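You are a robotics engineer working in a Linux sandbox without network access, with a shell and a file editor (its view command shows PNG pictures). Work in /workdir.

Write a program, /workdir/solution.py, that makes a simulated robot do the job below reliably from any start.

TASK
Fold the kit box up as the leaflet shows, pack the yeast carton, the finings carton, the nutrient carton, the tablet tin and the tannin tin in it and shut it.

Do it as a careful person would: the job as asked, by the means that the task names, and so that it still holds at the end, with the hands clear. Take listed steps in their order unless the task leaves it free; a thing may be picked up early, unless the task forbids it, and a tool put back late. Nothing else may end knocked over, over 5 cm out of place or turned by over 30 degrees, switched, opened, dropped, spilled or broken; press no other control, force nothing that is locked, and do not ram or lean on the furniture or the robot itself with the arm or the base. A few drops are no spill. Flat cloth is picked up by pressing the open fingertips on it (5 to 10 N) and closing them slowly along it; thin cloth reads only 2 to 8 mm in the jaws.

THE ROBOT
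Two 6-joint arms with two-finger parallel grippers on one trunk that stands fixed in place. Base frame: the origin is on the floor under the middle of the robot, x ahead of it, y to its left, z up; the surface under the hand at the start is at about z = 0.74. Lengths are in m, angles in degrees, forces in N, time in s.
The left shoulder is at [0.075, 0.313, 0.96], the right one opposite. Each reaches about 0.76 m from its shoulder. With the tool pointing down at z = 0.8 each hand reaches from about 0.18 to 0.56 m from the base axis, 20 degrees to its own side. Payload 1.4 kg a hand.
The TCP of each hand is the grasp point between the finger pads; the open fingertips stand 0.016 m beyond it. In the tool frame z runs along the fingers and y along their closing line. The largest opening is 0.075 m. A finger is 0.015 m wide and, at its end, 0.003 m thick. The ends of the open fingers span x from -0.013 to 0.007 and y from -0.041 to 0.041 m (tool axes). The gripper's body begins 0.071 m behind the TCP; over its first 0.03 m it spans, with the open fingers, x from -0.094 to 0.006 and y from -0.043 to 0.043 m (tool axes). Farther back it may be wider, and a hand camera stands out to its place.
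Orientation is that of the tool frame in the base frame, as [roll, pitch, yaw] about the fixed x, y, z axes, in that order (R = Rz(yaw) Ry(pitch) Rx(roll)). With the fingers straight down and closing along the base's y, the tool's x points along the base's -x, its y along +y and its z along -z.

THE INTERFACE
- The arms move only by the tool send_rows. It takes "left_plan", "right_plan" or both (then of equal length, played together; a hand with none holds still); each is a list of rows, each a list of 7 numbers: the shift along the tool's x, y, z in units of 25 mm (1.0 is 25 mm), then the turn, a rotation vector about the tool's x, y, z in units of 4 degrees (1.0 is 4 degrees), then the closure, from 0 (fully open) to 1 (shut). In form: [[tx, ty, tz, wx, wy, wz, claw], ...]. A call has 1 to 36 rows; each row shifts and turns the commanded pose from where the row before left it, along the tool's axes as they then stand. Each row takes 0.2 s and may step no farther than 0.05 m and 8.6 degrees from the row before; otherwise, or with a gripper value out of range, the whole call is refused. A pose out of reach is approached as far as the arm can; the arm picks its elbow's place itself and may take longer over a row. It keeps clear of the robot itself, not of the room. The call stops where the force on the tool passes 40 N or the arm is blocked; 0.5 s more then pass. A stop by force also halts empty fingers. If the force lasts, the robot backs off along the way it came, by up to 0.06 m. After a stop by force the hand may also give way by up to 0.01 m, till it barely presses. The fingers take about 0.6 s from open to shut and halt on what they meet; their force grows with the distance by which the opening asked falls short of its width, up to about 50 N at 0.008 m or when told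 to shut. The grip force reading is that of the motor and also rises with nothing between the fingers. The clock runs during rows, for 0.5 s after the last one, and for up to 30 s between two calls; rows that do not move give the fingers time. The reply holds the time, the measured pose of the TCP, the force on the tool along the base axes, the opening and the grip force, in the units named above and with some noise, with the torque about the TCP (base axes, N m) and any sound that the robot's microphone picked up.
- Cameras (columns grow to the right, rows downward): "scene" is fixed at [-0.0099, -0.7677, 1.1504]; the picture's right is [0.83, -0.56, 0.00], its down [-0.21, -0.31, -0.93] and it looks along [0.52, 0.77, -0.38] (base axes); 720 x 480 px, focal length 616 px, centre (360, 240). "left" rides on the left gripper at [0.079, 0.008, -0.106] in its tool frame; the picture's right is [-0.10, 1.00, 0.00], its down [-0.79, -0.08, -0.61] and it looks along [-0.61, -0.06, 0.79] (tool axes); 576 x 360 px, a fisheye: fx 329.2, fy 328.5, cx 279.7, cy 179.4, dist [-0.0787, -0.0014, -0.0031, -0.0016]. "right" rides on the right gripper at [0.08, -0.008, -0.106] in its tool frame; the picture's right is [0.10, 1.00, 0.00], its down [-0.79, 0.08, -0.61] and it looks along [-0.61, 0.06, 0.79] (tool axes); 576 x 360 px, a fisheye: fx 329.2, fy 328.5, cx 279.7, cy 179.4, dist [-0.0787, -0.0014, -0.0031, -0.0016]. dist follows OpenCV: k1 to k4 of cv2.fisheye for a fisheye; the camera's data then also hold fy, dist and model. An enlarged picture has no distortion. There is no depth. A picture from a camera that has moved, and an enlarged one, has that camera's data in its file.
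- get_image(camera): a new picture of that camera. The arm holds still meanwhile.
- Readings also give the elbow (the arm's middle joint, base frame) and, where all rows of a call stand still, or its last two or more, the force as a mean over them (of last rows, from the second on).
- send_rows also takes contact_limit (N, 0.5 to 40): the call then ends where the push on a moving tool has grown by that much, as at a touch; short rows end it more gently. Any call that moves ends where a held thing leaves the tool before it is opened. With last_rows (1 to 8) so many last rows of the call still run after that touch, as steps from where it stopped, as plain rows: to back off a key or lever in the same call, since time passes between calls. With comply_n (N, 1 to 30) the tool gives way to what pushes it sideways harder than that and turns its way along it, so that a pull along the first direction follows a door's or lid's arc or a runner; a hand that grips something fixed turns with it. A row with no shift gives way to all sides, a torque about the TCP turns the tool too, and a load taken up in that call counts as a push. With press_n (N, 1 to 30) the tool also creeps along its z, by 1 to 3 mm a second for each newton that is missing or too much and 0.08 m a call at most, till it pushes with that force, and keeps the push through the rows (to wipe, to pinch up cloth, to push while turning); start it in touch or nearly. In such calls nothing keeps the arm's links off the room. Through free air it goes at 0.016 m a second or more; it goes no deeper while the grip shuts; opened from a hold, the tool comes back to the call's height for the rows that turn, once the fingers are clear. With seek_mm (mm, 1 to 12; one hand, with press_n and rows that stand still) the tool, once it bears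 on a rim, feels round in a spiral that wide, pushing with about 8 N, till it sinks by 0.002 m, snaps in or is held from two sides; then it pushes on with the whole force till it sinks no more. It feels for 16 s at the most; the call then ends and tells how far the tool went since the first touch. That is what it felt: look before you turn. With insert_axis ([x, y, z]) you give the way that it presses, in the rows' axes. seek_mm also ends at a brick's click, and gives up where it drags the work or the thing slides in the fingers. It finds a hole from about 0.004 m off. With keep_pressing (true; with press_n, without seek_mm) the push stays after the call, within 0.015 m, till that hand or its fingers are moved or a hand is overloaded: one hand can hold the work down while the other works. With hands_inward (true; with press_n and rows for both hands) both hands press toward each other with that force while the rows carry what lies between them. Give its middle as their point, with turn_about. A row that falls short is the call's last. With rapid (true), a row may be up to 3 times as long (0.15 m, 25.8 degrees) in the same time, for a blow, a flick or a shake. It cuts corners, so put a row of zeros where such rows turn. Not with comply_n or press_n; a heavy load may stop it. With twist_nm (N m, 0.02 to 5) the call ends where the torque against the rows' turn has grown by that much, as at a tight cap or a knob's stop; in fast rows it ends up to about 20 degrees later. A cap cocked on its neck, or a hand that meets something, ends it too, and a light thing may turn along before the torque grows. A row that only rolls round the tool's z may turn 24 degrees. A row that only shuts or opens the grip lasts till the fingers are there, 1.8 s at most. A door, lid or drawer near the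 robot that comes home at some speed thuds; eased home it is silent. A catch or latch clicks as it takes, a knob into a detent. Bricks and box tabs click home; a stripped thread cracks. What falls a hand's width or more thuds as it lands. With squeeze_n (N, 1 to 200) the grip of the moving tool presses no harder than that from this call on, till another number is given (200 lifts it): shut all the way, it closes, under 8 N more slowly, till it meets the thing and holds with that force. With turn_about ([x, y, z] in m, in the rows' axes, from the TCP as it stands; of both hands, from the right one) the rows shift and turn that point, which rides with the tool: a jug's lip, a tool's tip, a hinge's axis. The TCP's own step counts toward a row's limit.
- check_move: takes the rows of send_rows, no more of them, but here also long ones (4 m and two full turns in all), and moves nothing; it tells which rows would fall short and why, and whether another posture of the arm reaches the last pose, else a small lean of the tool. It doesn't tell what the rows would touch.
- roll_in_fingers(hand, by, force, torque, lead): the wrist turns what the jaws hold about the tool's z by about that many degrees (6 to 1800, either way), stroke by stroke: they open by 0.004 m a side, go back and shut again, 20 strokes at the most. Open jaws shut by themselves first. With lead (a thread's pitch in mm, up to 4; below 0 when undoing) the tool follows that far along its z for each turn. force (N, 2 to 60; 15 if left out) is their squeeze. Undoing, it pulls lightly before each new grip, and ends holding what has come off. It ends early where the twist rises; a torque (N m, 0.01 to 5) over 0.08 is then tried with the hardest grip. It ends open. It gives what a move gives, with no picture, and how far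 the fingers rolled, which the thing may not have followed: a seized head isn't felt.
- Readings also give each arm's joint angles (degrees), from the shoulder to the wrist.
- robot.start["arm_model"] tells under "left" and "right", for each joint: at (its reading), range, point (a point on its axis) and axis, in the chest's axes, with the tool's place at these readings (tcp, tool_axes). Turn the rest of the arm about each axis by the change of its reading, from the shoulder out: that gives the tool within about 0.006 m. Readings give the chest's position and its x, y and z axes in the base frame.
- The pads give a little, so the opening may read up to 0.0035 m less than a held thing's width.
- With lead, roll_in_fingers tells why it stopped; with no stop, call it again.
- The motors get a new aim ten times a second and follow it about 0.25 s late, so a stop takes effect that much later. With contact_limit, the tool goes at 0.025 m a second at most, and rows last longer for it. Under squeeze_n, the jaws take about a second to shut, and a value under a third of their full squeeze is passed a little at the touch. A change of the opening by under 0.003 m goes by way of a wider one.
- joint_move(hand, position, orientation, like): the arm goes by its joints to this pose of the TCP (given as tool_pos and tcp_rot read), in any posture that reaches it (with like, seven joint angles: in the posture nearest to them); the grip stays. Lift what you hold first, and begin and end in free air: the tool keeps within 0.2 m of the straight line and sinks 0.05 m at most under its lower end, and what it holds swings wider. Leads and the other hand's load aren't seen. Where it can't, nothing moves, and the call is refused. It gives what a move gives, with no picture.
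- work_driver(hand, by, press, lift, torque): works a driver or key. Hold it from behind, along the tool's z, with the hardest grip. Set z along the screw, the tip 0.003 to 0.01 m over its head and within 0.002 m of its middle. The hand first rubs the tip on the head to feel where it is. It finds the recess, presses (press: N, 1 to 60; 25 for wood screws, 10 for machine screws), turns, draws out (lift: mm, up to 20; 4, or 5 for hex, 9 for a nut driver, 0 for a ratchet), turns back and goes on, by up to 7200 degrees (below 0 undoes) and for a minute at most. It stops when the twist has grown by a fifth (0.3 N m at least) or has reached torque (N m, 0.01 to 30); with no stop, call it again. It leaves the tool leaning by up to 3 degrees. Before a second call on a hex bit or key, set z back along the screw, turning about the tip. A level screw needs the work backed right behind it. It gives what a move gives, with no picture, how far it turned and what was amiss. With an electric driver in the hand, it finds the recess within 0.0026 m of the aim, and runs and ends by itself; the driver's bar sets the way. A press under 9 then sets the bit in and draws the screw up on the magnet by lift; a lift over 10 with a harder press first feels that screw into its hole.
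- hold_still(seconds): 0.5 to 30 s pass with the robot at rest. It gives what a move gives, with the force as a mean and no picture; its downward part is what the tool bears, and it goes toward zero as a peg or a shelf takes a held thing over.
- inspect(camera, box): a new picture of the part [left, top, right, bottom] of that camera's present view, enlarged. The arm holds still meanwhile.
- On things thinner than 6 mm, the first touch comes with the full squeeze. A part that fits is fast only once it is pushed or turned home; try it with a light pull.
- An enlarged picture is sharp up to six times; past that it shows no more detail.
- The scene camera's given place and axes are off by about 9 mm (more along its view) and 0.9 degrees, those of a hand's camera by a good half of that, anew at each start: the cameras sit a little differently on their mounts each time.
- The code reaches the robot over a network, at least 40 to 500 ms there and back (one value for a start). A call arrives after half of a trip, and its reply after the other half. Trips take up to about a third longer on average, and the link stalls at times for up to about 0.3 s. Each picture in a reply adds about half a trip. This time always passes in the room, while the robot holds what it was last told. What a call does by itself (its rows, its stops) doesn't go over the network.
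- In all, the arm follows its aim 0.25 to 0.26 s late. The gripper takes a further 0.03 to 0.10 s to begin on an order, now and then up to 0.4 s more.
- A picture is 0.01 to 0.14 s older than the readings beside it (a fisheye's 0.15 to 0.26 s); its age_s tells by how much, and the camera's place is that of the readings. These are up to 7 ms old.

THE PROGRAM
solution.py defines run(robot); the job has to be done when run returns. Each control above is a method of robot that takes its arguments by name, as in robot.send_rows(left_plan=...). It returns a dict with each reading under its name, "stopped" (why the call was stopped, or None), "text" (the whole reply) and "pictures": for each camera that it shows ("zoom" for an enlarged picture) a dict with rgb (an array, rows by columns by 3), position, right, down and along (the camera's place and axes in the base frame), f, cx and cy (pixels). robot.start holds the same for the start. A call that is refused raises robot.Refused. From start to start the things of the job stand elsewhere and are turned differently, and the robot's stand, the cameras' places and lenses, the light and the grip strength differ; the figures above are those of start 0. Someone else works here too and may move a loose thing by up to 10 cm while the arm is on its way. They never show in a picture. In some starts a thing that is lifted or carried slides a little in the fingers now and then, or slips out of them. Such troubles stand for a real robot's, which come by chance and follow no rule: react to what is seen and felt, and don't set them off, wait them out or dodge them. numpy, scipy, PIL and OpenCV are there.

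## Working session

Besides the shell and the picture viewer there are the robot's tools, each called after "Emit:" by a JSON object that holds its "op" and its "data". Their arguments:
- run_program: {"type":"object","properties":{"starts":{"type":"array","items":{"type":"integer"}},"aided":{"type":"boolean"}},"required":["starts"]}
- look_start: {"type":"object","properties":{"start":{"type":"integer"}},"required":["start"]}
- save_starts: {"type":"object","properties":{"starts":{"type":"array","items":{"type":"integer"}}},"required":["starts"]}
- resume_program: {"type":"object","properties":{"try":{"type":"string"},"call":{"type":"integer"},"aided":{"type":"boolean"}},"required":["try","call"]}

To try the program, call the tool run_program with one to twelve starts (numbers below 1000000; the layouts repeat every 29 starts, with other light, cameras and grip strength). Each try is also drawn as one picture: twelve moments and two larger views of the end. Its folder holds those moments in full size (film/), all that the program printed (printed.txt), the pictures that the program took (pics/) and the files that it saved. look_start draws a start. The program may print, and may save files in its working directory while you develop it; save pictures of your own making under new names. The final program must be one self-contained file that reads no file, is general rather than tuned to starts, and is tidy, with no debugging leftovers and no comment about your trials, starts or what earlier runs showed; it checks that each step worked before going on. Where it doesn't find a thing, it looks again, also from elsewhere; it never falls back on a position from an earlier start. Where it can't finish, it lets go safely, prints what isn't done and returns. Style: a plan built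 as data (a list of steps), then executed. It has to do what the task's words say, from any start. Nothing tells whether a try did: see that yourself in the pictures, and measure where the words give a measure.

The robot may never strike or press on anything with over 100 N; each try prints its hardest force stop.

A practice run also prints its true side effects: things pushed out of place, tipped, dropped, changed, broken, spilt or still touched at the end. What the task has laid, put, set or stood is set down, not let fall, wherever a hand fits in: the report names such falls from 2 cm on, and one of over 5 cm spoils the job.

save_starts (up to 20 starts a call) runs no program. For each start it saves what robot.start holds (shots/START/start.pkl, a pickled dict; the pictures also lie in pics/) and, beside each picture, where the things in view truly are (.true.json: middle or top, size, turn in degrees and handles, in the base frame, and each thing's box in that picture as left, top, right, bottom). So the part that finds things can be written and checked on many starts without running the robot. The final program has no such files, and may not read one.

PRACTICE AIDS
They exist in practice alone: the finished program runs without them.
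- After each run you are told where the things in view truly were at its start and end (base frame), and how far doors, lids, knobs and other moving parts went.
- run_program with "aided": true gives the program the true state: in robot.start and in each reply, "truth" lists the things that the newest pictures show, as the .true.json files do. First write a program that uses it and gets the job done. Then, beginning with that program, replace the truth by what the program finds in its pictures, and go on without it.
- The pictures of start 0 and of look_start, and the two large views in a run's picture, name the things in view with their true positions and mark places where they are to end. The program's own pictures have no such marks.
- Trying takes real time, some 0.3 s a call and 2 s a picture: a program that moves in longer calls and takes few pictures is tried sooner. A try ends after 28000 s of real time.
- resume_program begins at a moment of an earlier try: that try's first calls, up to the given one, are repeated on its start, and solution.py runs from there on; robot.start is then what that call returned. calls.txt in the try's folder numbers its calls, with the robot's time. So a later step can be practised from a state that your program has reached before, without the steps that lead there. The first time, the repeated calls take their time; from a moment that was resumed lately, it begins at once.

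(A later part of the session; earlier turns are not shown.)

```bash
cd /workdir/dev; sed -n 520,716p steps.py; cat plan.py
```

```text
            share -= 0.16
            mover.follow(arm, [crease.way(tilt, reach - 0.002, press, share, ask=ask)], rest=3)
        leaned = 0
        crease.pin, span = crease.measure(arm)[0], arm.opening
        if not flat or span > reach - 0.0055:
            leaned = min(lean, FLAPS[name][2] - np.degrees(np.arccos(min(1, span / length))))
            mover.follow(arm, [crease.way(tilt, span, press, 0.8, pull=2 * flat, ask=ask)]
                         + [crease.way(tilt + t, span, press - t * (press - 10) / 50, 1, pull=2 * flat, ask=ask)
                            for t in np.linspace(2, leaned + 3, 10)])
        if name not in ('top', 'front') and rest > 16:
            leaned, ask = self.close_on(arm, name, crease, leaned, lean, ask)
        (crease.pin, height, tilt), span = crease.measure(arm), arm.opening
        if span < 0.006:
            back, held = -6, arm.tool()
            mover.follow(arm, [Way(crease.turned(t - tilt) @ held, 0.0, -3 * UP) for t in np.linspace(tilt, back, 8)])
        else:
            back = max(0.0, leaned - 22 - rest / 3)
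            mover.follow(arm, [crease.way(t, span, 6, ask=ask) for t in np.linspace(leaned, back, 7)])
        crease.level = max(crease.level, min(crease.measure(arm)[1], 0.02))
        crease.pin, wide = crease.measure(arm)[0], span + 0.024
        crease.pin += 0.008
        mover.follow(arm, [crease.way(back, span + (wide - span) * s, lift=lift, ask=min(wide, FULL_OPENING))
                           for s, lift in ((0.4, 0.002), (1, 0.006), (1, 0.012))]
                     + [crease.way(back * (1 - s), wide, lift=0.012 + 0.036 * s, ask=min(wide, FULL_OPENING)) for s in (0.25, 0.5, 0.75, 1)])

    def close_on(self, arm, name, crease, leaned, lean, ask):
        """Close the jaws step by step, so that the outer one sweeps the flap up; returns the hand's lean and the opening asked."""
        length, _, farthest = FLAPS[name]
        crease.pin = crease.measure(arm)[0]
        while arm.opening > 0.005:
            span, held, ask = arm.opening, ask, max(0.0, min(ask - 0.004, arm.opening - 0.012))
            crease.pin += 0.001
            tilts = np.linspace(leaned, min(lean, farthest - np.degrees(np.arccos(ask / length))), 4)[1:]
            if tilts[-1] < leaned:
                self.mover.follow(arm, [crease.way(t, span, 9, ask=held) for t in tilts])
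            leaned = tilts[-1]
            self.squeeze(arm, crease.way(leaned + 1, max(0.003, ask + 0.003), 9, ask=ask), 30)
            if arm.opening > span - 0.004:
                break
        return leaned, ask

    def overfold(self, arm, name, crease, lean):
        """Pin the parent panel well inside the crease and close the jaws, so that the flap goes far past upright."""
        mover, length, rest = self.mover, FLAPS[name][0], self.folded(name)
        crease.frame, crease.level, crease.pin = self.box.frame(), 0.0, length + 0.007
        tilts = np.linspace(14, max(14, crease.sweeping(length, rest, lean)[0] - 6), 20)
        pins = (0.072 - length * np.cos(np.radians(rest - tilts))) / np.cos(np.radians(tilts))
        tilt = tilts[(pins >= crease.pin) | (tilts == tilts[0])][-1]
        crease.pin = min(crease.pin, pins[tilts == tilt][0])
        mover.line(arm, crease.way(0, FULL_OPENING, lift=0.06), free=True)
        mover.follow(arm, [crease.way(tilt * s, FULL_OPENING, lift=0.006 + 0.054 * (1 - s)) for s in np.linspace(0.15, 1, 7)], free=True)
        mover.follow(arm, [crease.way(tilt, FULL_OPENING, lift=0.002)] + [crease.way(tilt, FULL_OPENING, force) for force in (3, 8, 14)])
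        crease.pin = crease.measure(arm)[0]

        def holding(fold):
            return crease.way(*crease.sweeping(length, fold, lean), np.interp(fold, [110, 150], [14, 22]), np.interp(fold, [120, 165], [1, 0.4]))
        first = next(fold for fold in np.arange(rest + 5, 122, 3) if fold > 112 or crease.sweeping(length, fold, lean)[1] < FULL_OPENING)
        if mover.follow(arm, between(mover.here(arm), holding(first)) + [holding(fold) for fold in np.linspace(first, 122, 4)[1:]], squeeze_n=25):
            mover.follow(arm, [holding(122)] * 2)
        crease.pin = crease.measure(arm)[0]
        for fold in (145, 160, 170):
            self.squeeze(arm, holding(fold), 25)
        crease.pin = crease.measure(arm)[0]
        mover.follow(arm, [crease.way(t, min(span, FULL_OPENING), 5) for t, span in
                           [crease.sweeping(length, fold, lean) for fold in (135, 115, 95)] + [(22, FULL_OPENING), (15, FULL_OPENING)]]
                     + [crease.way(15 * (1 - s), FULL_OPENING, lift=0.06 * s) for s in (0.1, 0.25, 0.5, 0.75, 1)])

    def folded(self, name):
        return self.box.angles[name] + (self.box.angles['inner'] if name == 'top' else 0)

    def fold_flap(self, name, least):
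        """Crease a flap, stroke by stroke, till it rests at this angle or more."""
        vain = []
        for _ in range(24):
            rest = self.folded(name)
            if rest > least:
                return True
            self.arrange([self.flap_options(name)])
            options = self.flap_options(name)
            for option in options:
                option.cost += 0.012 * vain.count(option.how['kind'])
            option = self.best(options)
            arm, crease, lean = option.arm, option.how['crease'], option.how['lean']
            self.robot.say(name, option.how['kind'], lean, option.rate(self.room))
            self.make_way(option)
            self.travel(arm, option.ways[0])
            if rest > 66:
                self.overfold(arm, name, crease, lean)
                least, expected = least - 1, max(rest, 88)
            else:
                self.stroke(arm, name, crease, lean)
                expected = max(rest, min(rest + 15 if rest < 16 else 75, 0.55 * FLAPS[name][2]))
            self.locate(arm, {'top': expected - self.box.angles['inner'], 'inner': self.box.angles['inner']} if name == 'top' else {name: expected})
            vain = vain + [option.how['kind']] if self.folded(name) < rest + 4 else []
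        return False

    def fold_sides(self, least):
        """The side wall that is the easier to get at comes first; the box can then be moved by it."""
        names = sorted(('side+', 'side-'), key=lambda name: -self.best(self.flap_options(name)).rate(self.room)[0])
        return all(self.fold_flap(name, least) for name in names)

    # ---- work for two hands
    def own_side(self, arm):
        """The way along the box's y toward this arm's side."""
        return (1 if arm is self.left else -1) * np.sign(np.cos(self.box.place[2]))

    def hold_options(self, points, leans=(30, 45)):
        options = []
        for arm, point, lean, swing, side in itertools.product(self.arms, points, leans, (0, 35, -20), (1, -1)):
            away = turn(UP, swing if arm is self.left else -swing) @ [0, self.own_side(arm), 0]
            cost = lean / 5000 + 0.15 * (abs(point[1]) > END_Y)
            options.append(Option(arm, hold_ways(self.box, point, away, lean, side), self.box, cost=cost))
        return options

    def hold_down(self, hold, force, above=0.012):
        """Press the shut fingertips on the flat card."""
        def at(lift, press=0.0):
            return Way(lifted(hold.ways[-1], lift).tool, 0.0, [0, 0, -press])
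        arm = hold.arm
        self.make_way(hold)
        self.travel(arm, at(above))
        self.mover.follow(arm, [at(lift) for lift in np.arange(above - 0.006, 0.004, -0.006)] + [at(0.002), at(0, 3), at(0, 3), at(0, force / 2), at(0, force)], rest=2)
        if abs(arm.force[2] - force) > 3:
            self.mover.follow(arm, [at(0, 2 * force - arm.force[2])], rest=2)

    def let_up(self, arm):
        here = arm.tool()
        away = unit(UP - here[:3, 2])
        self.mover.follow(arm, [Way(pose(position=away * lift) @ here, arm.asked) for lift in (0.004, 0.012, 0.03, 0.05, 0.07)])

    def ear_options(self, name, flat):
        options = []
        spans = ((90, 150), (90, 90), (150, 150), (45, 45)) if flat else ((0, 90), (25, 90), (0, 55), (25, 55))
        for arm, side, (rank, turns), lean in itertools.product(self.arms, (1, -1), enumerate(spans), (0, 20)):
            how = (flat, side, turns, lean * self.own_side(arm))
            options.append(Option(arm, ear_ways(self.box, name, *how, True), self.box, (name, PANELS[name][0]),
                                  rank / 80 + lean / 1500, how=how))
        return options

    def turn_ear(self, name, least=62):
        """One hand holds the floor down, the other sweeps the ear in."""
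        points, flat = [(0, y) for y in (-0.055, -0.025, 0.0, 0.025, 0.055)], least > 70
        if not flat:
            points += [(0, y) for y in (-0.165, -0.11, 0.11, 0.17)]
        for _ in range(3):
            if self.box.angles[name] > least:
                return True
            self.arrange([self.ear_options(name, flat)])
            hold, work = self.best_pair(self.hold_options(points), self.ear_options(name, flat))
            arm = work.arm
            self.robot.say(name, arm.side, work.how['how'], apply(inv(self.box.frame()) @ hold.ways[-1].tool, [0, 0, TIP]) * 1000)
            self.hold_down(hold, 18)
            self.travel(arm, work.ways[0])
            ways = ear_ways(self.box, name, *work.how['how'])
            self.mover.line(arm, ways[1], 0.012, free=True)
            self.mover.follow(arm, ways[2:8])
            self.mover.follow(arm, ways[8:-6])
            self.mover.follow(arm, ways[-6:])
            self.let_up(hold.arm)
            self.park(hold.arm)
            self.locate(arm, {name: 93 if flat else 68})
        return self.box.angles[name] > least - 4

    def front_holds(self, places):
        return [hold for hold in self.hold_options([(0, y) for y in places]) if self.own_side(hold.arm) > 0]

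    def front_options(self, hinge, rest, ends):
        """Ways for the arm before the box to get a finger under a wall; ends gives the poses that follow."""
        options = []
        for arm, side, along in itertools.product(self.arms, (1, -1), (0.0, -0.025, 0.025)):
            if self.own_side(arm) < 0:
                front = Front(self.box, along, side, hinge)
                options.append(Option(arm, front.nearing(rest)[::2] + ends(front), self.box,
                                      ('inner', 'top', 'front', 'front ear+', 'front ear-'), abs(along), front=front))
        return options

    def steer(self, arm, front, goal):
        """Correct the push by how far the wall is off its goal; returns the wall's angle."""
        angle, radius = front.measure(arm)
        front.push = np.clip(front.push + (angle - goal) * 0.1, -5, 5)
        self.robot.say('   goal', goal, 'est', angle, 'r', radius * 1000, 'push', front.push)
        return angle

    def push_up(self, places, hinge, rest, goal, ends):
        """One hand holds the card down at one of the places, the other gets under the wall and pushes it up to the goal."""
        self.arrange([self.front_holds(places), self.front_options(hinge, rest, ends)])
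        hold, work = self.best_pair(self.front_holds(places), self.front_options(hinge, rest, ends))
        arm, front, angle = work.arm, work.how['front'], rest
        self.hold_down(hold, 20)
        self.travel(arm, work.ways[0])
        for way in front.nearing(rest)[1:]:
            self.mover.line(arm, way, 0.01, free=True)
        for mark in np.arange(goal, rest + 12, -13)[::-1]:
            self.mover.follow(arm, [front.raising(a, rest) for a in np.linspace(angle, mark, int((mark - angle) / 4) + 2)[1:]])
            angle = mark
            self.steer(arm, front, mark)
        return arm, front


# ---------------------------------------------------------------- the job
TABLE = 0.74
LOOKOUTS = ((0.33, -0.2), (0.3, -0.36), (0.33, -0.04), (0.42, -0.28), (0.42, -0.1))


def find_blank(job):
    """Look down on the table from one place after another, till the flat blank is recognised."""
    arm, views = job.right, [(picture, read_camera(picture)) for picture in job.robot.start['pictures'].values()]
    job.park(job.left)
    for x, y in LOOKOUTS:
        tool = hand([x, y, TABLE + 0.26], [-0.35, 0, -1], [-1, 0, 0])
        job.mover.swing(arm, arm.solve(tool, seed_for(arm, tool))[0], FULL_OPENING)
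        views.append((job.robot.get_image(camera=arm.side)['pictures'][arm.side], arm.camera()))
        matches = []
        for place in blank_candidates(views, TABLE):
            seen = match_flat(views[-1][0], inv(job.box.frame(place)) @ views[-1][1], 0.036)[1]
            matches.append((0 if seen is None else seen[3].sum(), tuple(place)))
        job.robot.say('blank', [(round(w), np.round(p, 2)) for w, p in matches])
        if max(matches)[0] > 30:
            job.box.place = np.array(max(matches)[1])
            return True
    return False


def survey_table(job):
    """Calibrate both arms on the flat blank, and map what stands round it."""
    survey, views = Survey(job.mover, job.box), []
    for arm in job.arms:
        job.park(job.other(arm))
        for q in survey.poses(arm, 12):
            job.mover.swing(arm, q, FULL_OPENING)
            survey.look(arm)
        if survey.review(arm) < 5:
            return False
        job.robot.say('scatter', np.array(survey.scatter(arm)) * 1000)
        own = [(picture, arm.camera(state)) for state, picture in survey.pictures[arm]]
        arm.card, views = np.median(card_colour(own, job.box), 0), views + own
    scan_room(job.room, views, job.box)
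    job.park(job.left)
    return True


def make_plan(job):
    """The steps: what is done, the function that does it and tells whether it worked, and its arguments."""
    packer = Packer(job)
    return [('fold both side walls up', job.fold_sides, 86),
            *[('turn an ear in', job.turn_ear, ear, 62) for ear in ('front ear+', 'front ear-', 'back ear-', 'back ear+')],
            ('lift the inner wall off the table', job.fold_flap, 'top', 14),
            ("crease the front wall's top", job.crease_top, 58),
            ('roll the front wall over and lock its tabs', job.roll_front),
            *[('press a back ear home', job.turn_ear, ear, 82) for ear in ('back ear-', 'back ear+')],
            *[("fold a lid's wing in", job.fold_flap, wing, 88) for wing in ('wing+', 'wing-')],
            ('fold the tuck flap in', job.fold_flap, 'flap', 50),
            ('raise the back wall and the lid', job.raise_back),
            *[('pack the ' + name, packer.pack, name) for name in GOODS],
            ('shut the lid', job.shut_lid)]
```

```bash
cd /workdir/dev; cat model.py room.py track.py dbg.py exp30.py mk.sh build.sh
```

```text
# ---------------------------------------------------------------- the box blank
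# Box frame: origin under the middle of the floor panel, x across to a side wall,
# y from the front wall to the lid, z up.  Lengths in m, fold angles in degrees.
CARD = 0.003
SIDE_X, END_Y, EAR_Y, WALL = 0.1015, 0.0815, 0.0785, 0.049
TOP_Y, INNER_Y, INNER_END = -0.1305, -0.137, -0.1848
LID_Y, FLAP_Y, FLAP_END, WING_X = 0.1305, 0.2835, 0.3235, 0.097
SIDE_END, WING_END = 0.150, 0.137


def mirrored(half):
    return half + [(-x, y) for x, y in half[::-1]]


def make_panels():
    """name: (parent, a point of the crease, direction away from the crease, outline)."""
    panels = {
        'floor': (None, None, None, mirrored([(SIDE_X, END_Y), (SIDE_X, -END_Y)])),
        'front': ('floor', (0, -END_Y), (0, -1), mirrored([(0.103, -END_Y), (0.103, TOP_Y)])),
        'top': ('front', (0, TOP_Y), (0, -1), mirrored([(0.099, TOP_Y), (0.099, INNER_Y)])),
        'inner': ('top', (0, INNER_Y), (0, -1), mirrored([
            (0.099, INNER_Y), (0.096, INNER_END), (0.073, INNER_END), (0.071, -0.1875),
            (0.040, -0.1875), (0.038, INNER_END)])),
        'back': ('floor', (0, END_Y), (0, 1), mirrored([(SIDE_X, LID_Y), (SIDE_X, END_Y)])),
        'lid': ('back', (0, LID_Y), (0, 1), mirrored([(WING_X, FLAP_Y), (WING_X, LID_Y)])),
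        'flap': ('lid', (0, FLAP_Y), (0, 1), mirrored([(0.0795, FLAP_END), (0.0905, FLAP_Y)])),
    }
    for s, tag in ((1, '+'), (-1, '-')):
        def own(points):
            return [(s * x, y) for x, y in points][::s]
        panels['side' + tag] = ('floor', (s * SIDE_X, 0), (s, 0), own([
            (SIDE_X, EAR_Y), (SIDE_END, EAR_Y), (SIDE_END, -EAR_Y), (SIDE_X, -EAR_Y)]))
        panels['front ear' + tag] = ('side' + tag, (s * 0.126, -EAR_Y), (0, -1), own([
            (0.1045, -EAR_Y), (0.148, -EAR_Y), (0.148, -0.119), (0.138, -0.1385), (0.1045, -0.1385)]))
        panels['back ear' + tag] = ('side' + tag, (s * 0.126, EAR_Y), (0, 1), own([
            (0.1045, 0.134), (0.138, 0.134), (0.148, 0.115), (0.148, EAR_Y), (0.1045, EAR_Y)]))
        panels['wing' + tag] = ('lid', (s * WING_X, 0.2), (s, 0), own([
            (WING_X, 0.2765), (WING_END, 0.2612), (WING_END, 0.183), (0.1275, 0.165),
            (0.1165, 0.1485), (0.104, 0.1375), (WING_X, 0.1365)]))
    return panels


PANELS = make_panels()
HINGES = [name for name in PANELS if name != 'floor']


def crease(name):
    """A point and the axis of a panel's crease, on the flat blank."""
    _, point, outward, _ = PANELS[name]
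    return np.array([*point, CARD / 2]), np.cross([*outward, 0.0], UP)


def panel_frames(angles):
    """Where each panel of the flat blank has gone, in the box frame."""
    frames = {'floor': np.eye(4)}
    for name in HINGES:
        frames[name] = frames[PANELS[name][0]] @ about(*crease(name), angles[name])
    return frames


class Box:
    """What is known of the box: its place on the table and its fold angles."""

    def __init__(self, x, y, yaw, table):
        self.place = np.array([x, y, yaw], float)
        self.table = table
        self.angles = dict.fromkeys(HINGES, 0.0)

    def frame(self, place=None):
        x, y, yaw = self.place if place is None else place
        return pose(rot([0, 0, yaw]), [x, y, self.table])

    def set_frame(self, frame):
        self.place = np.array([frame[0, 3], frame[1, 3], np.arctan2(frame[1, 0], frame[0, 0])])

    def panel(self, name, **angles):
        return self.frame() @ panel_frames({**self.angles, **angles})[name]


# ---------------------------------------------------------------- room to move
# A finger from its end on: place along the tool's z, its back along x, its thickness
FINGER = np.array([(0.016, -0.007, 0.003), (0.0, -0.018, 0.008), (-0.015, -0.028, 0.012), (-0.03, -0.04, 0.016),
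                   (-0.045, -0.06, 0.02), (-0.052, -0.094, 0.02), (-0.065, -0.094, 0.023)])


def make_hand():
    """Points on the hand (tool frame), and the way each goes as the jaws open."""
    finger = []
    for z, back, thick in FINGER:
        finger += [(x, y, z) for x in np.linspace(back, 0.007, 2 + int(-back / 0.03)) for y in (0.0, thick)]
    finger = np.array(finger)
    body = list(itertools.product(np.linspace(-0.094, 0.006, 5), (-0.043, 0, 0.043), (-0.071, -0.101)))
    body += itertools.product((0.025, 0.05, 0.075, 0.098), (-0.02, 0.02), (-0.09, -0.125))
    body += [(-0.044 + 0.034 * np.cos(a), 0.034 * np.sin(a), z) for a in np.arange(6) * np.pi / 3 for z in (-0.13, -0.165)]
    return (np.vstack([finger, finger * [1, -1, 1], body]),
            np.outer([0.5] * len(finger) + [-0.5] * len(finger) + [0.0] * len(body), [0, 1, 0]))


HAND, HAND_OPENS = make_hand()
LINKS = np.array([[1 - s, s, 0, 0] for s in (0.5, 0.75)] + [[0, 1 - s, s, 0] for s in np.linspace(0, 1, 6)]
                 + [[0, 0, 0.5, 0.5], [0, 0, 0, 1]])
CELL = 0.005
GRID = np.stack(np.meshgrid(np.arange(0.0, 0.9, CELL), np.arange(-0.8, 0.7, CELL), indexing='ij'), -1)
GIRTH = np.r_[np.zeros(len(HAND)), np.full(len(LINKS), 0.038)]


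def hand_points(tool, opening):
    return apply(tool, HAND + HAND_OPENS * opening)


def finger_edges(tool, opening):
    """Points close together along the fingers' outer edges."""
    rows = np.vstack([np.linspace(a, b, 8, endpoint=False) for a, b in zip(FINGER[:4], FINGER[1:])])
    return apply(tool, [(x, side * (opening / 2 + thick), z) for z, back, thick in rows for x in (back, 0.007) for side in (1, -1)])


def footprint(box):
    """Points round the parts of the box that lie low, in the base frame."""
    points = []
    for name, frame in panel_frames(box.angles).items():
        outline = np.c_[PANELS[name][3], np.zeros(len(PANELS[name][3]))]
        for a, b in zip(outline, np.roll(outline, 1, 0)):
            points += list(apply(frame, np.linspace(a, b, 1 + int(np.linalg.norm(b - a) / 0.03), endpoint=False)))
    return apply(box.frame(), [point for point in points if point[2] < 0.06])


class Slab:
    """A block that the arms keep clear of."""

    def __init__(self, frame, low, high):
        self.frame, self.low, self.high = frame, np.array(low, float), np.array(high, float)

    def distance(self, points):
        local = apply(inv(self.frame), points)
        outside = np.maximum(self.low - local, local - self.high)
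        return np.linalg.norm(np.maximum(outside, 0), axis=-1) + np.minimum(outside.max(-1), 0)


def panel_slabs(box, skip=(), low=False):
    """The panels that stand up from the table; with low, the flat ones too."""
    slabs = []
    for name, frame in panel_frames(box.angles).items():
        outline = np.array(PANELS[name][3])
        if name not in skip and (low or apply(frame, np.c_[outline, np.zeros(len(outline))])[:, 2].max() > 0.008):
            slabs.append(Slab(box.frame() @ frame, [*outline.min(0), -0.002], [*outline.max(0), CARD + 0.002]))
    return slabs


class Room:
    """What is in the arms' way."""

    def __init__(self):
        self.board = Slab(np.eye(4), [-0.3, -0.455, 0.825], [0.155, 0.455, 0.882])      # the robot's shoulder board
        self.things, self.table, self.edge = {}, None, None
        self.free = np.zeros(GRID.shape[:2])      # distance from each point of the table to the nearest thing or edge

    def map(self):
        points = np.dstack([GRID, np.full(GRID.shape[:2], self.table)])
        free = points[..., 0] > max(self.edge, self.board.high[0] - 0.02)
        for slab in self.things.values():
            free &= slab.distance(points) > 0.001
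        self.free = (distance_transform_edt(free) - distance_transform_edt(~free)) * CELL

    def margin(self, points):
        cells = np.round((points[..., :2] - GRID[0, 0]) / CELL).astype(int)
        return self.free[np.clip(cells[..., 0], 0, len(GRID) - 1), np.clip(cells[..., 1], 0, GRID.shape[1] - 1)]

    @staticmethod
    def postures(arm, ways, motions=np.eye(4)[None]):
        """For each motion of each way: how far the joints keep from their ends (radians), and points on the arm."""
        tools = (motions[:, None] @ np.array([way.tool for way in ways])).reshape(-1, 4, 4)
        q, spare, joints = arm.chain.inverse(tools)
        q = q - arm.errors[:6]
        free = np.minimum(np.minimum(q - arm.chain.low, arm.chain.high - q).min(1) - 0.03, 8 * (spare - 0.008))
        local = np.tile(HAND + HAND_OPENS * np.array([way.opening for way in ways])[:, None, None], (len(motions), 1, 1))
        return free, np.concatenate([local @ tools[:, :3, :3].transpose(0, 2, 1) + tools[:, None, :3, 3], LINKS @ joints], 1)

    @staticmethod
    def apart(points, others):
        """Ease of two arms beside each other."""
        tree = [cKDTree(others[:, part].reshape(-1, 3)) for part in (GIRTH == 0, GIRTH > 0)]
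        least = min((tree[0].query(points)[0] - GIRTH).min(), (tree[1].query(points)[0] - GIRTH - GIRTH.max() - 0.015).min())
        return 10 * (least - 0.025)

    def ease(self, arm, ways, motions=np.eye(4)[None]):
        """Above 0 where the arm can follow the ways, so moved, with room to spare; 0.1 is about 6 degrees or 1 cm."""
        free, points = self.postures(arm, ways, motions)
        points = points[free > -0.3]
        hands = points[:, GIRTH == 0]
        foot = np.linalg.norm(hands[..., :2] - arm.chain.points[0, :2], axis=-1) - 0.085
        rooms = [np.where(hands[..., 2] > self.board.high[2], foot, 1.0), self.board.distance(hands) - 0.024]
        rooms += [slab.distance(points) - GIRTH - 0.012 for slab in self.things.values()]
        free[free > -0.3] = np.minimum(free[free > -0.3], 10 * np.hstack(rooms).min(1))
        return free.reshape(len(motions), -1).min(1)


# ---------------------------------------------------------------- following the box as it is folded
def make_bounds(outline):
    hull = cv2.convexHull(np.float32(outline))[:, 0].astype(float)
    sides = np.roll(hull, -1, 0) - hull
    normals = sides[:, ::-1] * [1, -1] / np.linalg.norm(sides, axis=1)[:, None]
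    normals *= np.sign(((hull - hull.mean(0)) * normals).sum(1))[:, None]
    return normals, (hull * normals).sum(1)


BOUNDS = {name: make_bounds(panel[3]) for name, panel in PANELS.items()}


def behind_panels(points, eyes, frames):
    """Whether a panel lies between each point and its eye."""
    hidden = np.zeros(np.broadcast(points, eyes).shape[:-1], bool)
    length = np.linalg.norm(eyes - points, axis=-1)
    for name, frame in frames.items():
        point, eye = apply(inv(frame), points), apply(inv(frame), eyes)
        share = (CARD / 2 - point[..., 2]) / (eye[..., 2] - point[..., 2] + 1e-12)
        crossing = point[..., :2] + share[..., None] * (eye - point)[..., :2]
        normals, reach = BOUNDS[name]
        hidden |= (share * length > 0.005) & (share < 1) & ((crossing @ normals.T - reach).max(-1) < 0.001)
    return hidden


def folded_edges(frames):
    """Middles and directions of the edge pieces, in the box frame."""
    frames = np.array([frames[name] for name in EDGE_PANEL])
    return (np.einsum('nij,nj->ni', frames[:, :3, :3], EDGE_MIDDLE) + frames[:, :3, 3],
            np.einsum('nij,nj->ni', frames[:, :3, :3], EDGE_ALONG))


def view_worth(box, hinges, lens, cameras, blockers):
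    """How well cameras (base frame) would show the box's place and these hinges' angles, past the points of another arm."""
    frames, cameras = panel_frames(box.angles), inv(box.frame()) @ cameras
    middle, along = folded_edges(frames)
    eyes = cameras[:, None, :3, 3]
    lines = middle - eyes
    distance = np.linalg.norm(lines, axis=-1)
    seen = in_view(project(lens, lines @ cameras[:, :3, :3])) & ~behind_panels(middle, eyes, frames)
    blockers = apply(inv(box.frame()), blockers) - eyes
    onward = lines @ blockers.transpose(0, 2, 1) / distance[..., None]
    seen &= ~(((blockers ** 2).sum(-1)[:, None] - onward ** 2 < (GIRTH + 0.015) ** 2) & (onward > 0) & (onward < distance[..., None])).any(-1)
    across = np.cross(along, lines)
    across *= (seen / distance / np.linalg.norm(across, axis=-1))[..., None]
    worth = 2 * seen.mean(1) + 0.25 * np.log((across[..., :2] ** 2).sum(1) + 1).sum(1)
    for name in hinges:
        point, axis = crease(name)
        moves = np.cross(frames[name][:3, :3] @ axis, middle - apply(frames[name], point)) * (EDGE_PANEL == name)[:, None]
        worth += 0.8 / len(hinges) * np.log(((across * moves).sum(-1) ** 2).sum(1) + 0.002)
    return worth


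import numpy as np, pickle, time, base64, zlib, sys
np.set_printoptions(precision=1,suppress=True,linewidth=200)
SHORT={'left side':'side-','right side':'side+','left front ear':'front ear-','right front ear':'front ear+','left back ear':'back ear-','right back ear':'back ear+','front wall':'front','wall top':'top','inner wall':'inner','back wall':'back','lid':'lid','lid flap':'flap','left lid wing':'wing-','right lid wing':'wing+'}
class Log:
    def __init__(self, robot):
        self.r=robot; self.start=robot.start; self.Refused=robot.Refused; self.items=[]; self.note={}; self.extra={}; self.mover=None; self.box=None; self.shown={}; self.job=None; self.locates=[]; self.npics=0; self.t0=time.time()
        self.items.append(('start',{},self.strip(robot.start),{})); self.truth=robot.start.get('truth',[]); self.n=0; self.last=robot.start
    def strip(self,r):
        o={k:v for k,v in r.items() if k!='pictures'}
        o['pictures']={c:{k:v for k,v in p.items() if k!='rgb'} for c,p in r.get('pictures',{}).items()}
        return o
    def __getattr__(self,n):
        f=getattr(self.r,n)
        def g(**kw):
            r=f(**kw); self.n+=1; self.npics+=len(r.get('pictures',{}))
            note=dict(self.note)
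            if self.mover: note['arms']={s:dict(aim=a.aim.copy(),goal=a.goal.copy(),lean=a.lean.copy(),errors=a.errors.copy(),state=a.state(),camera=a.camera(),tool=a.tool(),opening=a.opening) for s,a in self.mover.arms.items()}
            if self.box: note['box']=(self.box.place.copy(),self.box.table,dict(self.box.angles))
            self.items.append((n,kw,self.strip(r),note))
            if 'truth' in r: self.truth=list({t['name']:t for t in self.truth+r['truth']}.values())
            if n=='send_rows': self.last=r
            self.trace(n,kw,r)
            if r.get('stopped') and 'left the tool' not in r['stopped']: print('  STOP',self.n,r['stopped'].split(';')[0].replace('(the readings are from after the stop)','').replace('stopped in ',''))
            return r
        return g
    def trace(self,n,kw,r):
        f=sys._getframe(2); names=[]
        while f and len(names)<2:
            if f.f_code.co_name not in ('send','follow','line','g','<lambda>','<listcomp>','swing'): names.append(f.f_code.co_name)
            f=f.f_back
        t=f"{self.n} {names[0][:9]}"
        if n not in ('send_rows',): t+=' '+n
        if self.mover and self.box and self.truth and 'gauge' in self.extra:
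            b=self.truebox(); T=self.extra['gauge']@pose(rot([0,0,b[2]]),[b[0],b[1],self.box.table])
            for s,a in self.mover.arms.items():
                if s+'_plan' in kw:
                    a.take(r); tl=inv(T)@a.tool(); p=apply(tl,[0,0,TIP])*1000; g=apply(inv(T)@self.mover.here(a).tool,[0,0,TIP])*1000; F=a.force@T[:3,:3]
                    t+=f" {s[0].upper()}({p[0]:.0f},{p[1]:.0f},{p[2]:.0f}) m({p[0]-g[0]:.0f},{p[1]-g[1]:.0f},{p[2]-g[2]:.0f}) z({np.degrees(np.arcsin(tl[0,2])):.0f},{np.degrees(np.arcsin(tl[1,2])):.0f}) F({F[0]:.0f},{F[1]:.0f},{F[2]:.0f}) o{a.opening*1000:.1f} g{r[s+'_finger_force']:.0f}"
        if self.truth:
            now=self.true(); old=self.shown
            for k in list(now)+[k for k in old if k not in now]:
                v=now.get(k,0); o=old.get(k,0)
                if (k=='box' and (o==0 or np.abs(np.array(v)-o).max()>1.1)) or (k!='box' and abs(v-o)>1.4):
                    t+=' '+k.replace('front ear','fe').replace('back ear','be')+'='+(f'{v:.0f}' if k!='box' else ','.join(f'{c:.0f}' for c in v)); old[k]=v
            self.shown=old
        for l in r.get('text','').split('\n'):
            if any(w in l for w in ('sound','hear','click','thud')): t+=' ['+l[:60]+']'
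        if r.get('stopped'): t+=' STOP '+r['stopped'][11:50]
        open('trace.txt','a').write(t+'\n')
    def say(self,*a):
        t=' '.join(f'{x:.2f}' if isinstance(x,float) else np.array2string(x,precision=2) if isinstance(x,np.ndarray) else str(x) for x in a).replace("'",''); open('trace.txt','a').write('# '+t+'\n')
    def true(self):
        o={}
        for t in self.truth:
            if t['name']=='kit box': o['box']=(*[round(c*1000) for c in t['centre']],t['yaw'],t['tilt'])
            elif t['name'][8:] in SHORT and abs(t['now'])>0.25: o[SHORT[t['name'][8:]]]=round(t['now'],1)
        return o
    def save(self):
        pickle.dump(self.items,open('log.pkl','wb')); pickle.dump(self.locates,open('locates.pkl','wb'))
    def checkpoint(self,name,quiet=False,**extra):
        self.extra.update(extra)
        d=dict(arms={s:{k:v for k,v in a.__dict__.items() if k!='chain'} for s,a in self.mover.arms.items()},box=dict(self.box.__dict__),n=self.n,truth=self.truth,extra={**getattr(self,'extra',{}),**extra},start={k:v for k,v in self.items[0][2].items()})
        if self.job and self.job.room.table: r=self.job.room; d['room']=dict(table=r.table,edge=r.edge,things={k:(v.frame,v.low,v.high) for k,v in r.things.items()})
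        pickle.dump(d,open(f'ck_{name}.pkl','wb'))
        if not quiet: print('CHECKPOINT',name,'call',self.n)
    def restore(self):
        d=pickle.loads(zlib.decompress(base64.b64decode(STATE))); self.items[0]=('start',{},d['start'],{})
        self.start=d['start']; mv=Mover(self); self.mover=mv; self.n=d['n']
        for s,a in mv.arms.items(): a.__dict__.update(d['arms'][s])
        self.box=Box(0,0,0,0); self.box.__dict__.update(d['box']); self.extra=d['extra']; box=self.box
        self.truth=list({t['name']:t for t in d['start'].get('truth',[])+d.get('truth',[])+self.truth}.values())
        self.roomstate=d.get('room')
        return mv,self.box
    def zoom(self,centre,half=0.09):
        p=self.items[0][2]['pictures']['scene']; c=apply(inv(read_camera(p)),centre); u,v=project(p,c); h=p['f']*half/c[2]
        return self.inspect(camera='scene',box=[int(max(0,u-1.5*h)),int(max(0,v-h)),int(min(720,u+1.5*h)),int(min(480,v+h))])
    def usetruth(self):
        for t in self.truth:
            if t['name'][8:] in SHORT: self.box.angles[SHORT[t['name'][8:]]]=t['now']
    def rep(self,tag,side='right'):
        a=self.mover.arms[side]; t=apply(inv(self.box.frame())@a.tool(),[0,0,TIP]); g=apply(inv(self.box.frame())@self.mover.here(a).tool,[0,0,TIP])
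        print(self.n,tag,'tip',t*1000,'miss',(t-g)*1000,'F',a.force@self.box.frame()[:3,:3],'o',round(a.opening*1000,1),self.last.get(side+'_finger_force'),str(self.true()).replace("'",''),[l for l in self.last.get('text','').split('\n') if 'sound' in l or 'hear' in l or 'click' in l] or '')
    def ang(self,name):
        return [t['now'] for t in self.truth if SHORT.get(t['name'][8:])==name][0] if any(SHORT.get(t['name'][8:])==name for t in self.truth) else 0.0
    def truebox(self):
        t=[t for t in self.truth if t['name']=='kit box'][0]; return np.array([*t['centre'][:2],np.radians(t['yaw'])])
    def sync(self):
        """box pose and angles from the truth, in the calibrated frame"""
        t=self.truebox(); T=pose(rot([0,0,t[2]]),[t[0],t[1],self.box.table])
        if 'gauge' not in self.extra: self.extra['gauge']=self.box.frame()@inv(T)
        T=self.extra['gauge']@T; self.box.place=np.array([T[0,3],T[1,3],np.arctan2(T[1,0],T[0,0])]); self.usetruth()
        return self.box.frame()

class Aided(Job):
    def locate(self, arm, expected={}):
        r=self.robot; rec=dict(before=(self.box.place.copy(),dict(self.box.angles)),expected=dict(expected),table=self.box.table,views=[],caller=sys._getframe(1).f_code.co_name); self.box.angles.update(expected); cams=[]
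        for k in range(2):
            p,c=self.overview(arm,list(expected),cams); cams.append(c)
            rec['views'].append(dict(n=r.n,pic=r.npics,side=arm.side,camera=c,lens=arm.lens,card=arm.card,blockers=self.cloud(self.other(arm))[0],opening=arm.opening))
        r.sync(); rec['true']=(self.box.place.copy(),dict(self.box.angles),r.true()['box'][-1]); r.locates.append(rec)
        r.checkpoint(str(r.n),quiet=True)
    def true_room(self, edge=None):
        from scipy.ndimage import distance_transform_edt
        T={t['name']:t for t in self.robot.truth}; G=self.robot.extra['gauge']; P=np.dstack([GRID,np.full(GRID.shape[:2],.74)])
        free=GRID[...,0]>edge; self.room.edge=edge; self.room.table=self.box.table
        goods=[t for n,t in T.items() if 'carton' in n or ' tin' in n]; yaw=np.radians(goods[0]['yaw']); R=rot([0,0,yaw]); C=np.array([t['centre'] for t in goods])@R; c=(C.min(0)+C.max(0))/2@R.T
        self.room.things['tray']=Slab(G@pose(R,[c[0],c[1],.74]),[-.1,-.115,0],[.1,.115,.028])
        if 'kit box leaflet' in T:
            l=T['kit box leaflet']; F=G@pose(rot([0,0,np.radians(l['yaw']+90)]),[*l['centre'][:2],.74])
            self.room.things['leaflet foot']=Slab(F,[-.1,-.23,0],[.1,.23,.01]); self.room.things['leaflet']=Slab(F@pose(turn([0,1,0],35),[-.095,0,0]),[0,-.23,0],[.01,.23,.32])
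        for s in self.room.things.values(): free&=s.distance(P)>0.001
        self.room.free=distance_transform_edt(free)*CELL
def run(robot):
    import traceback
    robot=Log(robot); mock=robot.r.__class__.__name__=='Mock'; out=[]
    try:
        if FROM is None:
            mv=Mover(robot); box=Box(.4,-.2,0,TABLE); robot.mover,robot.box=mv,box; job=robot.job=JOB(robot,mv,box)
            ok=find_blank(job); print('blank',ok,robot.n,box.place[:2]*1000,round(np.degrees(box.place[2])),robot.true().get('box'))
            if not ok or not survey_table(job): print('NO SURVEY'); return
            if robot.truth: robot.sync()
            r=job.room; print('room',robot.n,'edge',round(r.edge,3),[(np.round(r.things[n].frame[:2,3],2),round(np.degrees(rotvec(r.things[n].frame[:3,:3])[2]))) for n in ('tray','leaflet foot')])
            robot.checkpoint('cal',quiet=True)
        else:
            mv,box=robot.restore(); job=robot.job=JOB(robot,mv,box)
            if robot.roomstate: d=robot.roomstate; job.room.table,job.room.edge=d['table'],d['edge']; job.room.things={k:Slab(*v) for k,v in d['things'].items()}; job.room.map()
            else: job.true_room(.19)
            if robot.truth and JOB is Aided: robot.sync()
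        for k,(what,do,*args) in list(enumerate(make_plan(job)))[FROM or 0:UNTIL]:
            robot.say('STEP',k,what,*args); ok=do(*args); out.append(f'{k}:{robot.n}'); robot.say(robot.true())
            if not ok and not mock: print('FAILED',k,what,args,robot.true()); break
            robot.checkpoint(f's{k}',quiet=True)
        for arm in job.arms: job.park(arm)
    except Exception: print(traceback.format_exc()[-900:])
    finally:
        print(*out); print('real',round(time.time()-robot.t0),'cpu',round(time.process_time()),'clock',robot.last.get('clock')); robot.save()
#!/bin/bash
# mk.sh JOB FROM UNTIL [state]
cd /workdir/dev; (cat exp30.py; echo "JOB,FROM,UNTIL=$1,$2,$3") > /tmp/e.py
if [ "$2" = None ]; then ./build.sh dbg.py /tmp/e.py; else ./build.sh dbg.py state.py /tmp/e.py; fi
#!/bin/bash
# usage: build.sh [extra files]  -> ../solution.py and lib.py
cd /workdir/dev
cat kin.py model.py vision.py arms.py room.py $(ls scan.py track.py goods.py survey.py steps.py pack.py plan.py 2>/dev/null) > lib.py
[ $# -gt 0 ] && cat lib.py "$@" > ../solution.py && python3 -m py_compile ../solution.py
exit 0
```

```bash
cd /workdir/dev; cat pack.py goods.py; cat tr.sh ck.sh ed.py
```

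```text
# ---------------------------------------------------------------- packing
def grip_way(frame, opening, lean, cant, camera_side):
    """Open fingers round a thing that stands on this frame, closing along the frame's y."""
    slant = turn([0, 1, 0], lean) @ turn([1, 0, 0], cant)
    tool = hand(slant @ [0.003 * camera_side, 0, -0.008], slant @ -UP, slant @ [camera_side, 0, 0])
    return Way(frame @ pose(position=(0.004 - hand_points(tool, opening)[:, 2].min()) * UP) @ tool, opening)


class Packer:
    """Moves the goods from wherever they lie to their places in the box."""
    OVER = 0.085      # how high a thing is carried

    def __init__(self, job):
        self.job, self.box, self.room, self.mover = job, job.box, job.room, job.mover
        self.tray = job.room.things['tray']
        self.goods = {}

    def look(self, arm, target, distance):
        """Look down on a spot and note the goods that lie there."""
        picture, camera = self.job.view(arm, target, (distance, distance + 0.04),
                                        lambda cameras: -12 * np.linalg.norm((cameras[:, :3, 3] - target)[:, :2], axis=1))
        found = {name: find_good(name, picture, camera, arm.card, self.box.table + CARD) for name in GOODS}
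        found = {name: good for name, good in found.items() if good and good.misfit < 0.004}
        self.goods.update(found)
        return found

    def nearer_arm(self, point):
        return self.job.left if point[1] > -0.05 else self.job.right

    def find(self, name):
        """Look where the thing was last seen, then on the tray, in the box and all over the table."""
        spots = [self.goods[name].frame[:3, 3]] if name in self.goods else []
        spots += [self.tray.frame[:3, 3], self.box.frame()[:3, 3]]
        spots += sorted((np.array([x, y, self.box.table]) for x in (0.3, 0.5) for y in (-0.35, -0.1, 0.15, 0.38)),
                        key=lambda spot: np.linalg.norm(spot - spots[0]))
        self.goods.pop(name, None)
        for spot in spots:
            arm = self.nearer_arm(spot)
            self.job.park(self.job.other(arm))
            if name in self.look(arm, spot, 0.27):
                return self.goods[name]
        return None

    def is_packed(self, good):
        return (np.abs(apply(inv(self.box.frame()) @ good.frame, good.corners())[:, :2]) < (0.09, 0.066)).all()

    def setting_options(self, name, arm, width, lean=0, camera_side=1):
        ways = [grip_way(self.box.frame() @ pose(turn(UP, yaw), [*GOODS[name][2], CARD]), width + 0.012, lean, 0, camera_side) for yaw in (0, 180)]
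        return [Option(arm, [lifted(way, self.OVER), way], self.box) for way in ways]

    def taking_options(self, good):
        others = [other.slab() for name, other in self.goods.items() if name != good.name]
        options = []
        for yaw in range(0, 180, 30 if good.round else 90):
            width = good.size[0 if yaw == 90 else 1]
            for arm, lean, cant, side in itertools.product(self.job.arms, (0, 15, -15, 30, -30), (0, 12, -12), (1, -1)) if width < 0.058 else ():
                way = grip_way(good.frame @ pose(turn(UP, yaw)), min(width + 0.022, FULL_OPENING), lean, cant, side)
                option = Option(arm, [lifted(way, 0.04), way], self.box, cost=abs(lean) / 1000 + abs(cant) / 250 + 4 * (width - good.size[:2].min()),
                                width=width, lean=lean, side=side)
                option.keep_off(others)
                options.append(option)
        return options

    def choose(self, good):
        """The way to take a thing and the way to set it down that go best together."""
        best = (-np.inf, None, None)
        for rate, taking in sorted(((option.rate(self.room)[0], option) for option in self.taking_options(good)), key=lambda pair: -pair[0]):
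            if rate > best[0]:
                setting = self.job.best(self.setting_options(good.name, taking.arm, taking.how['width'], taking.how['lean'], taking.how['side']))
                best = max(best, (min(rate, setting.rate(self.room)[0] - taking.cost), taking, setting), key=lambda choice: choice[0])
        return best

    def carry(self, good):
        """Take a thing, if it still lies where it was seen, and set it down in the box."""
        job, mover = self.job, self.mover
        self.room.things.pop('tray')
        rate, taking, setting = self.choose(good)
        self.room.things['tray'] = self.tray
        arm, width, (above, way) = taking.arm, taking.how['width'], taking.ways
        job.robot.say(good.name, arm.side, rate, taking.how, good.misfit * 1000)
        job.park(job.other(arm))
        job.travel(arm, Way(lifted(way, 0.06).tool, FULL_OPENING))
        again = find_good(good.name, job.robot.get_image(camera=arm.side)['pictures'][arm.side], arm.camera(), arm.card, self.box.table + CARD)
        if again is None or again.misfit > 0.004:
            return
        self.goods[good.name], shift = again, (again.frame - good.frame)[:3, 3]
        job.robot.say('  shift', shift * 1000, again.misfit * 1000)
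        if np.linalg.norm(shift) > 0.025 or not good.round and abs(again.frame[:3, 0] @ good.frame[:3, 1]) > 0.3:
            return
        way = Way(pose(position=shift) @ way.tool, way.opening)
        mover.line(arm, lifted(way, 0.028), 0.012, free=True)
        mover.trim(arm, 0.002)
        mover.line(arm, way, 0.008)
        job.squeeze(arm, Way(way.tool, 0.0), 25)
        if abs(arm.opening - width) > 0.007:
            mover.follow(arm, [way], rest=4)
            mover.line(arm, lifted(way, 0.06), free=True)
            return
        mover.line(arm, Way(lifted(way, self.OVER).tool, 0.0), 0.012)
        above, way = (Way(way.tool, 0.0) for way in setting.ways)
        job.travel(arm, above, 0.035)
        if arm.opening < width - 0.007:
            return
        mover.line(arm, lifted(way, 0.03), 0.012)
        mover.trim(arm, 0.002)
        mover.follow(arm, between(mover.here(arm), way, 0.006) + [Way(way.tool, 0.0, -2.5 * UP)], rest=2)
        rests = Way(arm.tool(), 0.0)
        mover.follow(arm, [rests] + [Way(rests.tool, setting.ways[1].opening)], rest=5)
        mover.line(arm, setting.ways[0], 0.012, free=True)
        self.goods[good.name] = Good(good.name, self.box.frame() @ pose(position=[*GOODS[good.name][2], CARD]), good.size, 0.0)

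    def pack(self, name):
        for _ in range(7):
            good = self.find(name)
            if good is None or self.is_packed(good):
                return good is not None
            arm = self.nearer_arm(good.frame[:3, 3])
            self.job.arrange([[option for lean in (0, 20) for side in (1, -1) for option in self.setting_options(other, arm, 0.036, lean, side)]
                              for other in GOODS if other == name or 'tin' in other])
            self.carry(good)
        return False


# ---------------------------------------------------------------- the goods
# name: size, hue, place in the box
GOODS = {'yeast carton': ((0.055, 0.036, 0.020), 48, (0.043, -0.028)),
         'finings carton': ((0.070, 0.030, 0.022), 183, (-0.036, -0.028)),
         'nutrient carton': ((0.050, 0.040, 0.022), 302, (0.0, 0.031)),
         'tablet tin': ((0.040, 0.040, 0.022), 137, (0.056, 0.031)),
         'tannin tin': ((0.040, 0.040, 0.022), 220, (-0.056, 0.031))}
COMPASS = np.array([np.cos(np.arange(24) * np.pi / 12), np.sin(np.arange(24) * np.pi / 12)])


class Good:
    """A carton or tin as it lies: the frame under its middle, its size along that frame, and how badly it fitted."""

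    def __init__(self, name, frame, size, misfit):
        self.name, self.frame, self.size, self.misfit = name, frame, np.array(size), misfit
        self.round = 'tin' in name and size[0] == size[1]

    def corners(self):
        rim = COMPASS.T if self.round else np.array([(1, 1), (1, -1), (-1, 1), (-1, -1)])
        return np.vstack([np.c_[rim * self.size[:2] / 2, np.full(len(rim), z)] for z in (0, self.size[2])])

    def slab(self):
        return Slab(self.frame, self.size * [-0.5, -0.5, 0], self.size * [0.5, 0.5, 1])


def colour_blobs(picture, card, name):
    """Outlines (pixels) of the patches that have this thing's colour; card is the card's log colour in that camera."""
    logs = log_colours(picture) - card
    red, blue = logs[..., 0] - logs[..., 1] + 0.13, logs[..., 2] - logs[..., 1] - 0.25
    off = (np.degrees(np.arctan2(blue, red)) - GOODS[name][1] + 180) % 360 - 180
    mask = (np.abs(off) < 21) & (np.hypot(red, blue) > 0.19) & (picture['rgb'].max(2) > 20)
    if 'nutrient' in name:
        mask = (red > 0.36 + 0.2 * np.maximum(0, -blue - 0.55)) & (blue < -0.25) & (logs.mean(2) > np.percentile(logs.mean(2), 80) - 1.6)
    mask = cv2.morphologyEx(np.uint8(mask), cv2.MORPH_OPEN, np.ones((2, 2), np.uint8)) & mask
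    count, labels, stats, _ = cv2.connectedComponentsWithStats(cv2.dilate(mask, np.ones((9, 9), np.uint8)))
    blobs = [np.argwhere((labels == k) & (mask > 0))[:, ::-1] for k in 1 + np.argsort(-stats[1:, 4])[:4]]
    return [cv2.convexHull(np.int32(blob))[:, 0] + 0.5 for blob in blobs if len(blob) > 60]


def find_good(name, picture, camera, card, floor):
    """The thing as it best explains a patch of its colour, or None."""
    found, size = [], GOODS[name][0]
    for outline in colour_blobs(picture, card, name):
        lines = rays(picture, outline) @ camera[:3, :3].T
        sight = unit(lines.min(0) + lines.max(0))
        if sight[2] > -0.4:
            continue
        distance = (floor + 0.011 - camera[2, 3]) / sight[2]
        middle, facing = camera[:3, 3] + distance * sight, hand(np.zeros(3), sight, [1, 0.1, 0])[:3, :3]

        def reach(directions):
            local = directions @ facing
            return (local[:, :2] / local[:, 2:] @ COMPASS).max(0) * distance
        for posture, order in enumerate(((0, 1, 2), (0, 2, 1), (1, 2, 0))):
            good = Good(name, None, np.take(size, order), 0.0)

            def misses(x):
                good.frame = pose(rot([0, 0, x[2]]), [x[0], x[1], floor])
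                return reach(apply(good.frame, good.corners()) - camera[:3, 3]) - reach(lines)
            yaw = min(np.radians(np.arange(0, 180, 15)), key=lambda yaw: np.std(misses([*middle[:2], yaw])))
            fit = least_squares(misses, [*middle[:2], yaw], x_scale=[0.001, 0.001, 0.03], max_nfev=15)
            good.misfit = np.sqrt(np.mean(misses(fit.x) ** 2)) + 0.0008 * (posture > 0)
            found.append(good)
    return min((good for good in found if good.misfit < 0.012), key=lambda good: good.misfit, default=None)
#!/bin/bash
# tr.sh run from to : compact trace
d=$(ls -d /workdir/runs/$1* | head -1)
awk -v a=${2:-0} -v b=${3:-99999} '{ if ($1!="#") n=$1+0; if (n>=a && n<=b && ($0 ~ /STOP|=|\[/ || ($2!="travel" && $2!="trim" && $2!="locate"))) print }' $d/trace.txt | sed 's/ stroke//; s/-0\([,)]\)/0\1/g; s/,74[0-9],/,/' | cut -c1-${4:-150}
#!/bin/bash
# ck.sh runs/xxx name : embed that checkpoint as state.py
python3 -c "
import zlib,base64,pickle
b=open('/workdir/$1/ck_$2.pkl','rb').read(); print('resume at call',pickle.loads(b)['n'])
open('/workdir/dev/state.py','w').write('STATE=%r\n'%base64.b64encode(zlib.compress(b)))"
class Ed:
    def __init__(s,f): s.f='/workdir/dev/'+f; s.s=open(s.f).read()
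    def rep(s,a,b,n=1):
        assert s.s.count(a)==n or (n==0 and a in s.s),(a,s.s.count(a)); s.s=s.s.replace(a,b); return s
    def cut(s,a,b,new=''):
        i=s.s.index(a); j=s.s.index(b,i) if b else len(s.s); s.s=s.s[:i]+new+s.s[j:]; return s
    def save(s): open(s.f,'w').write(s.s)
```

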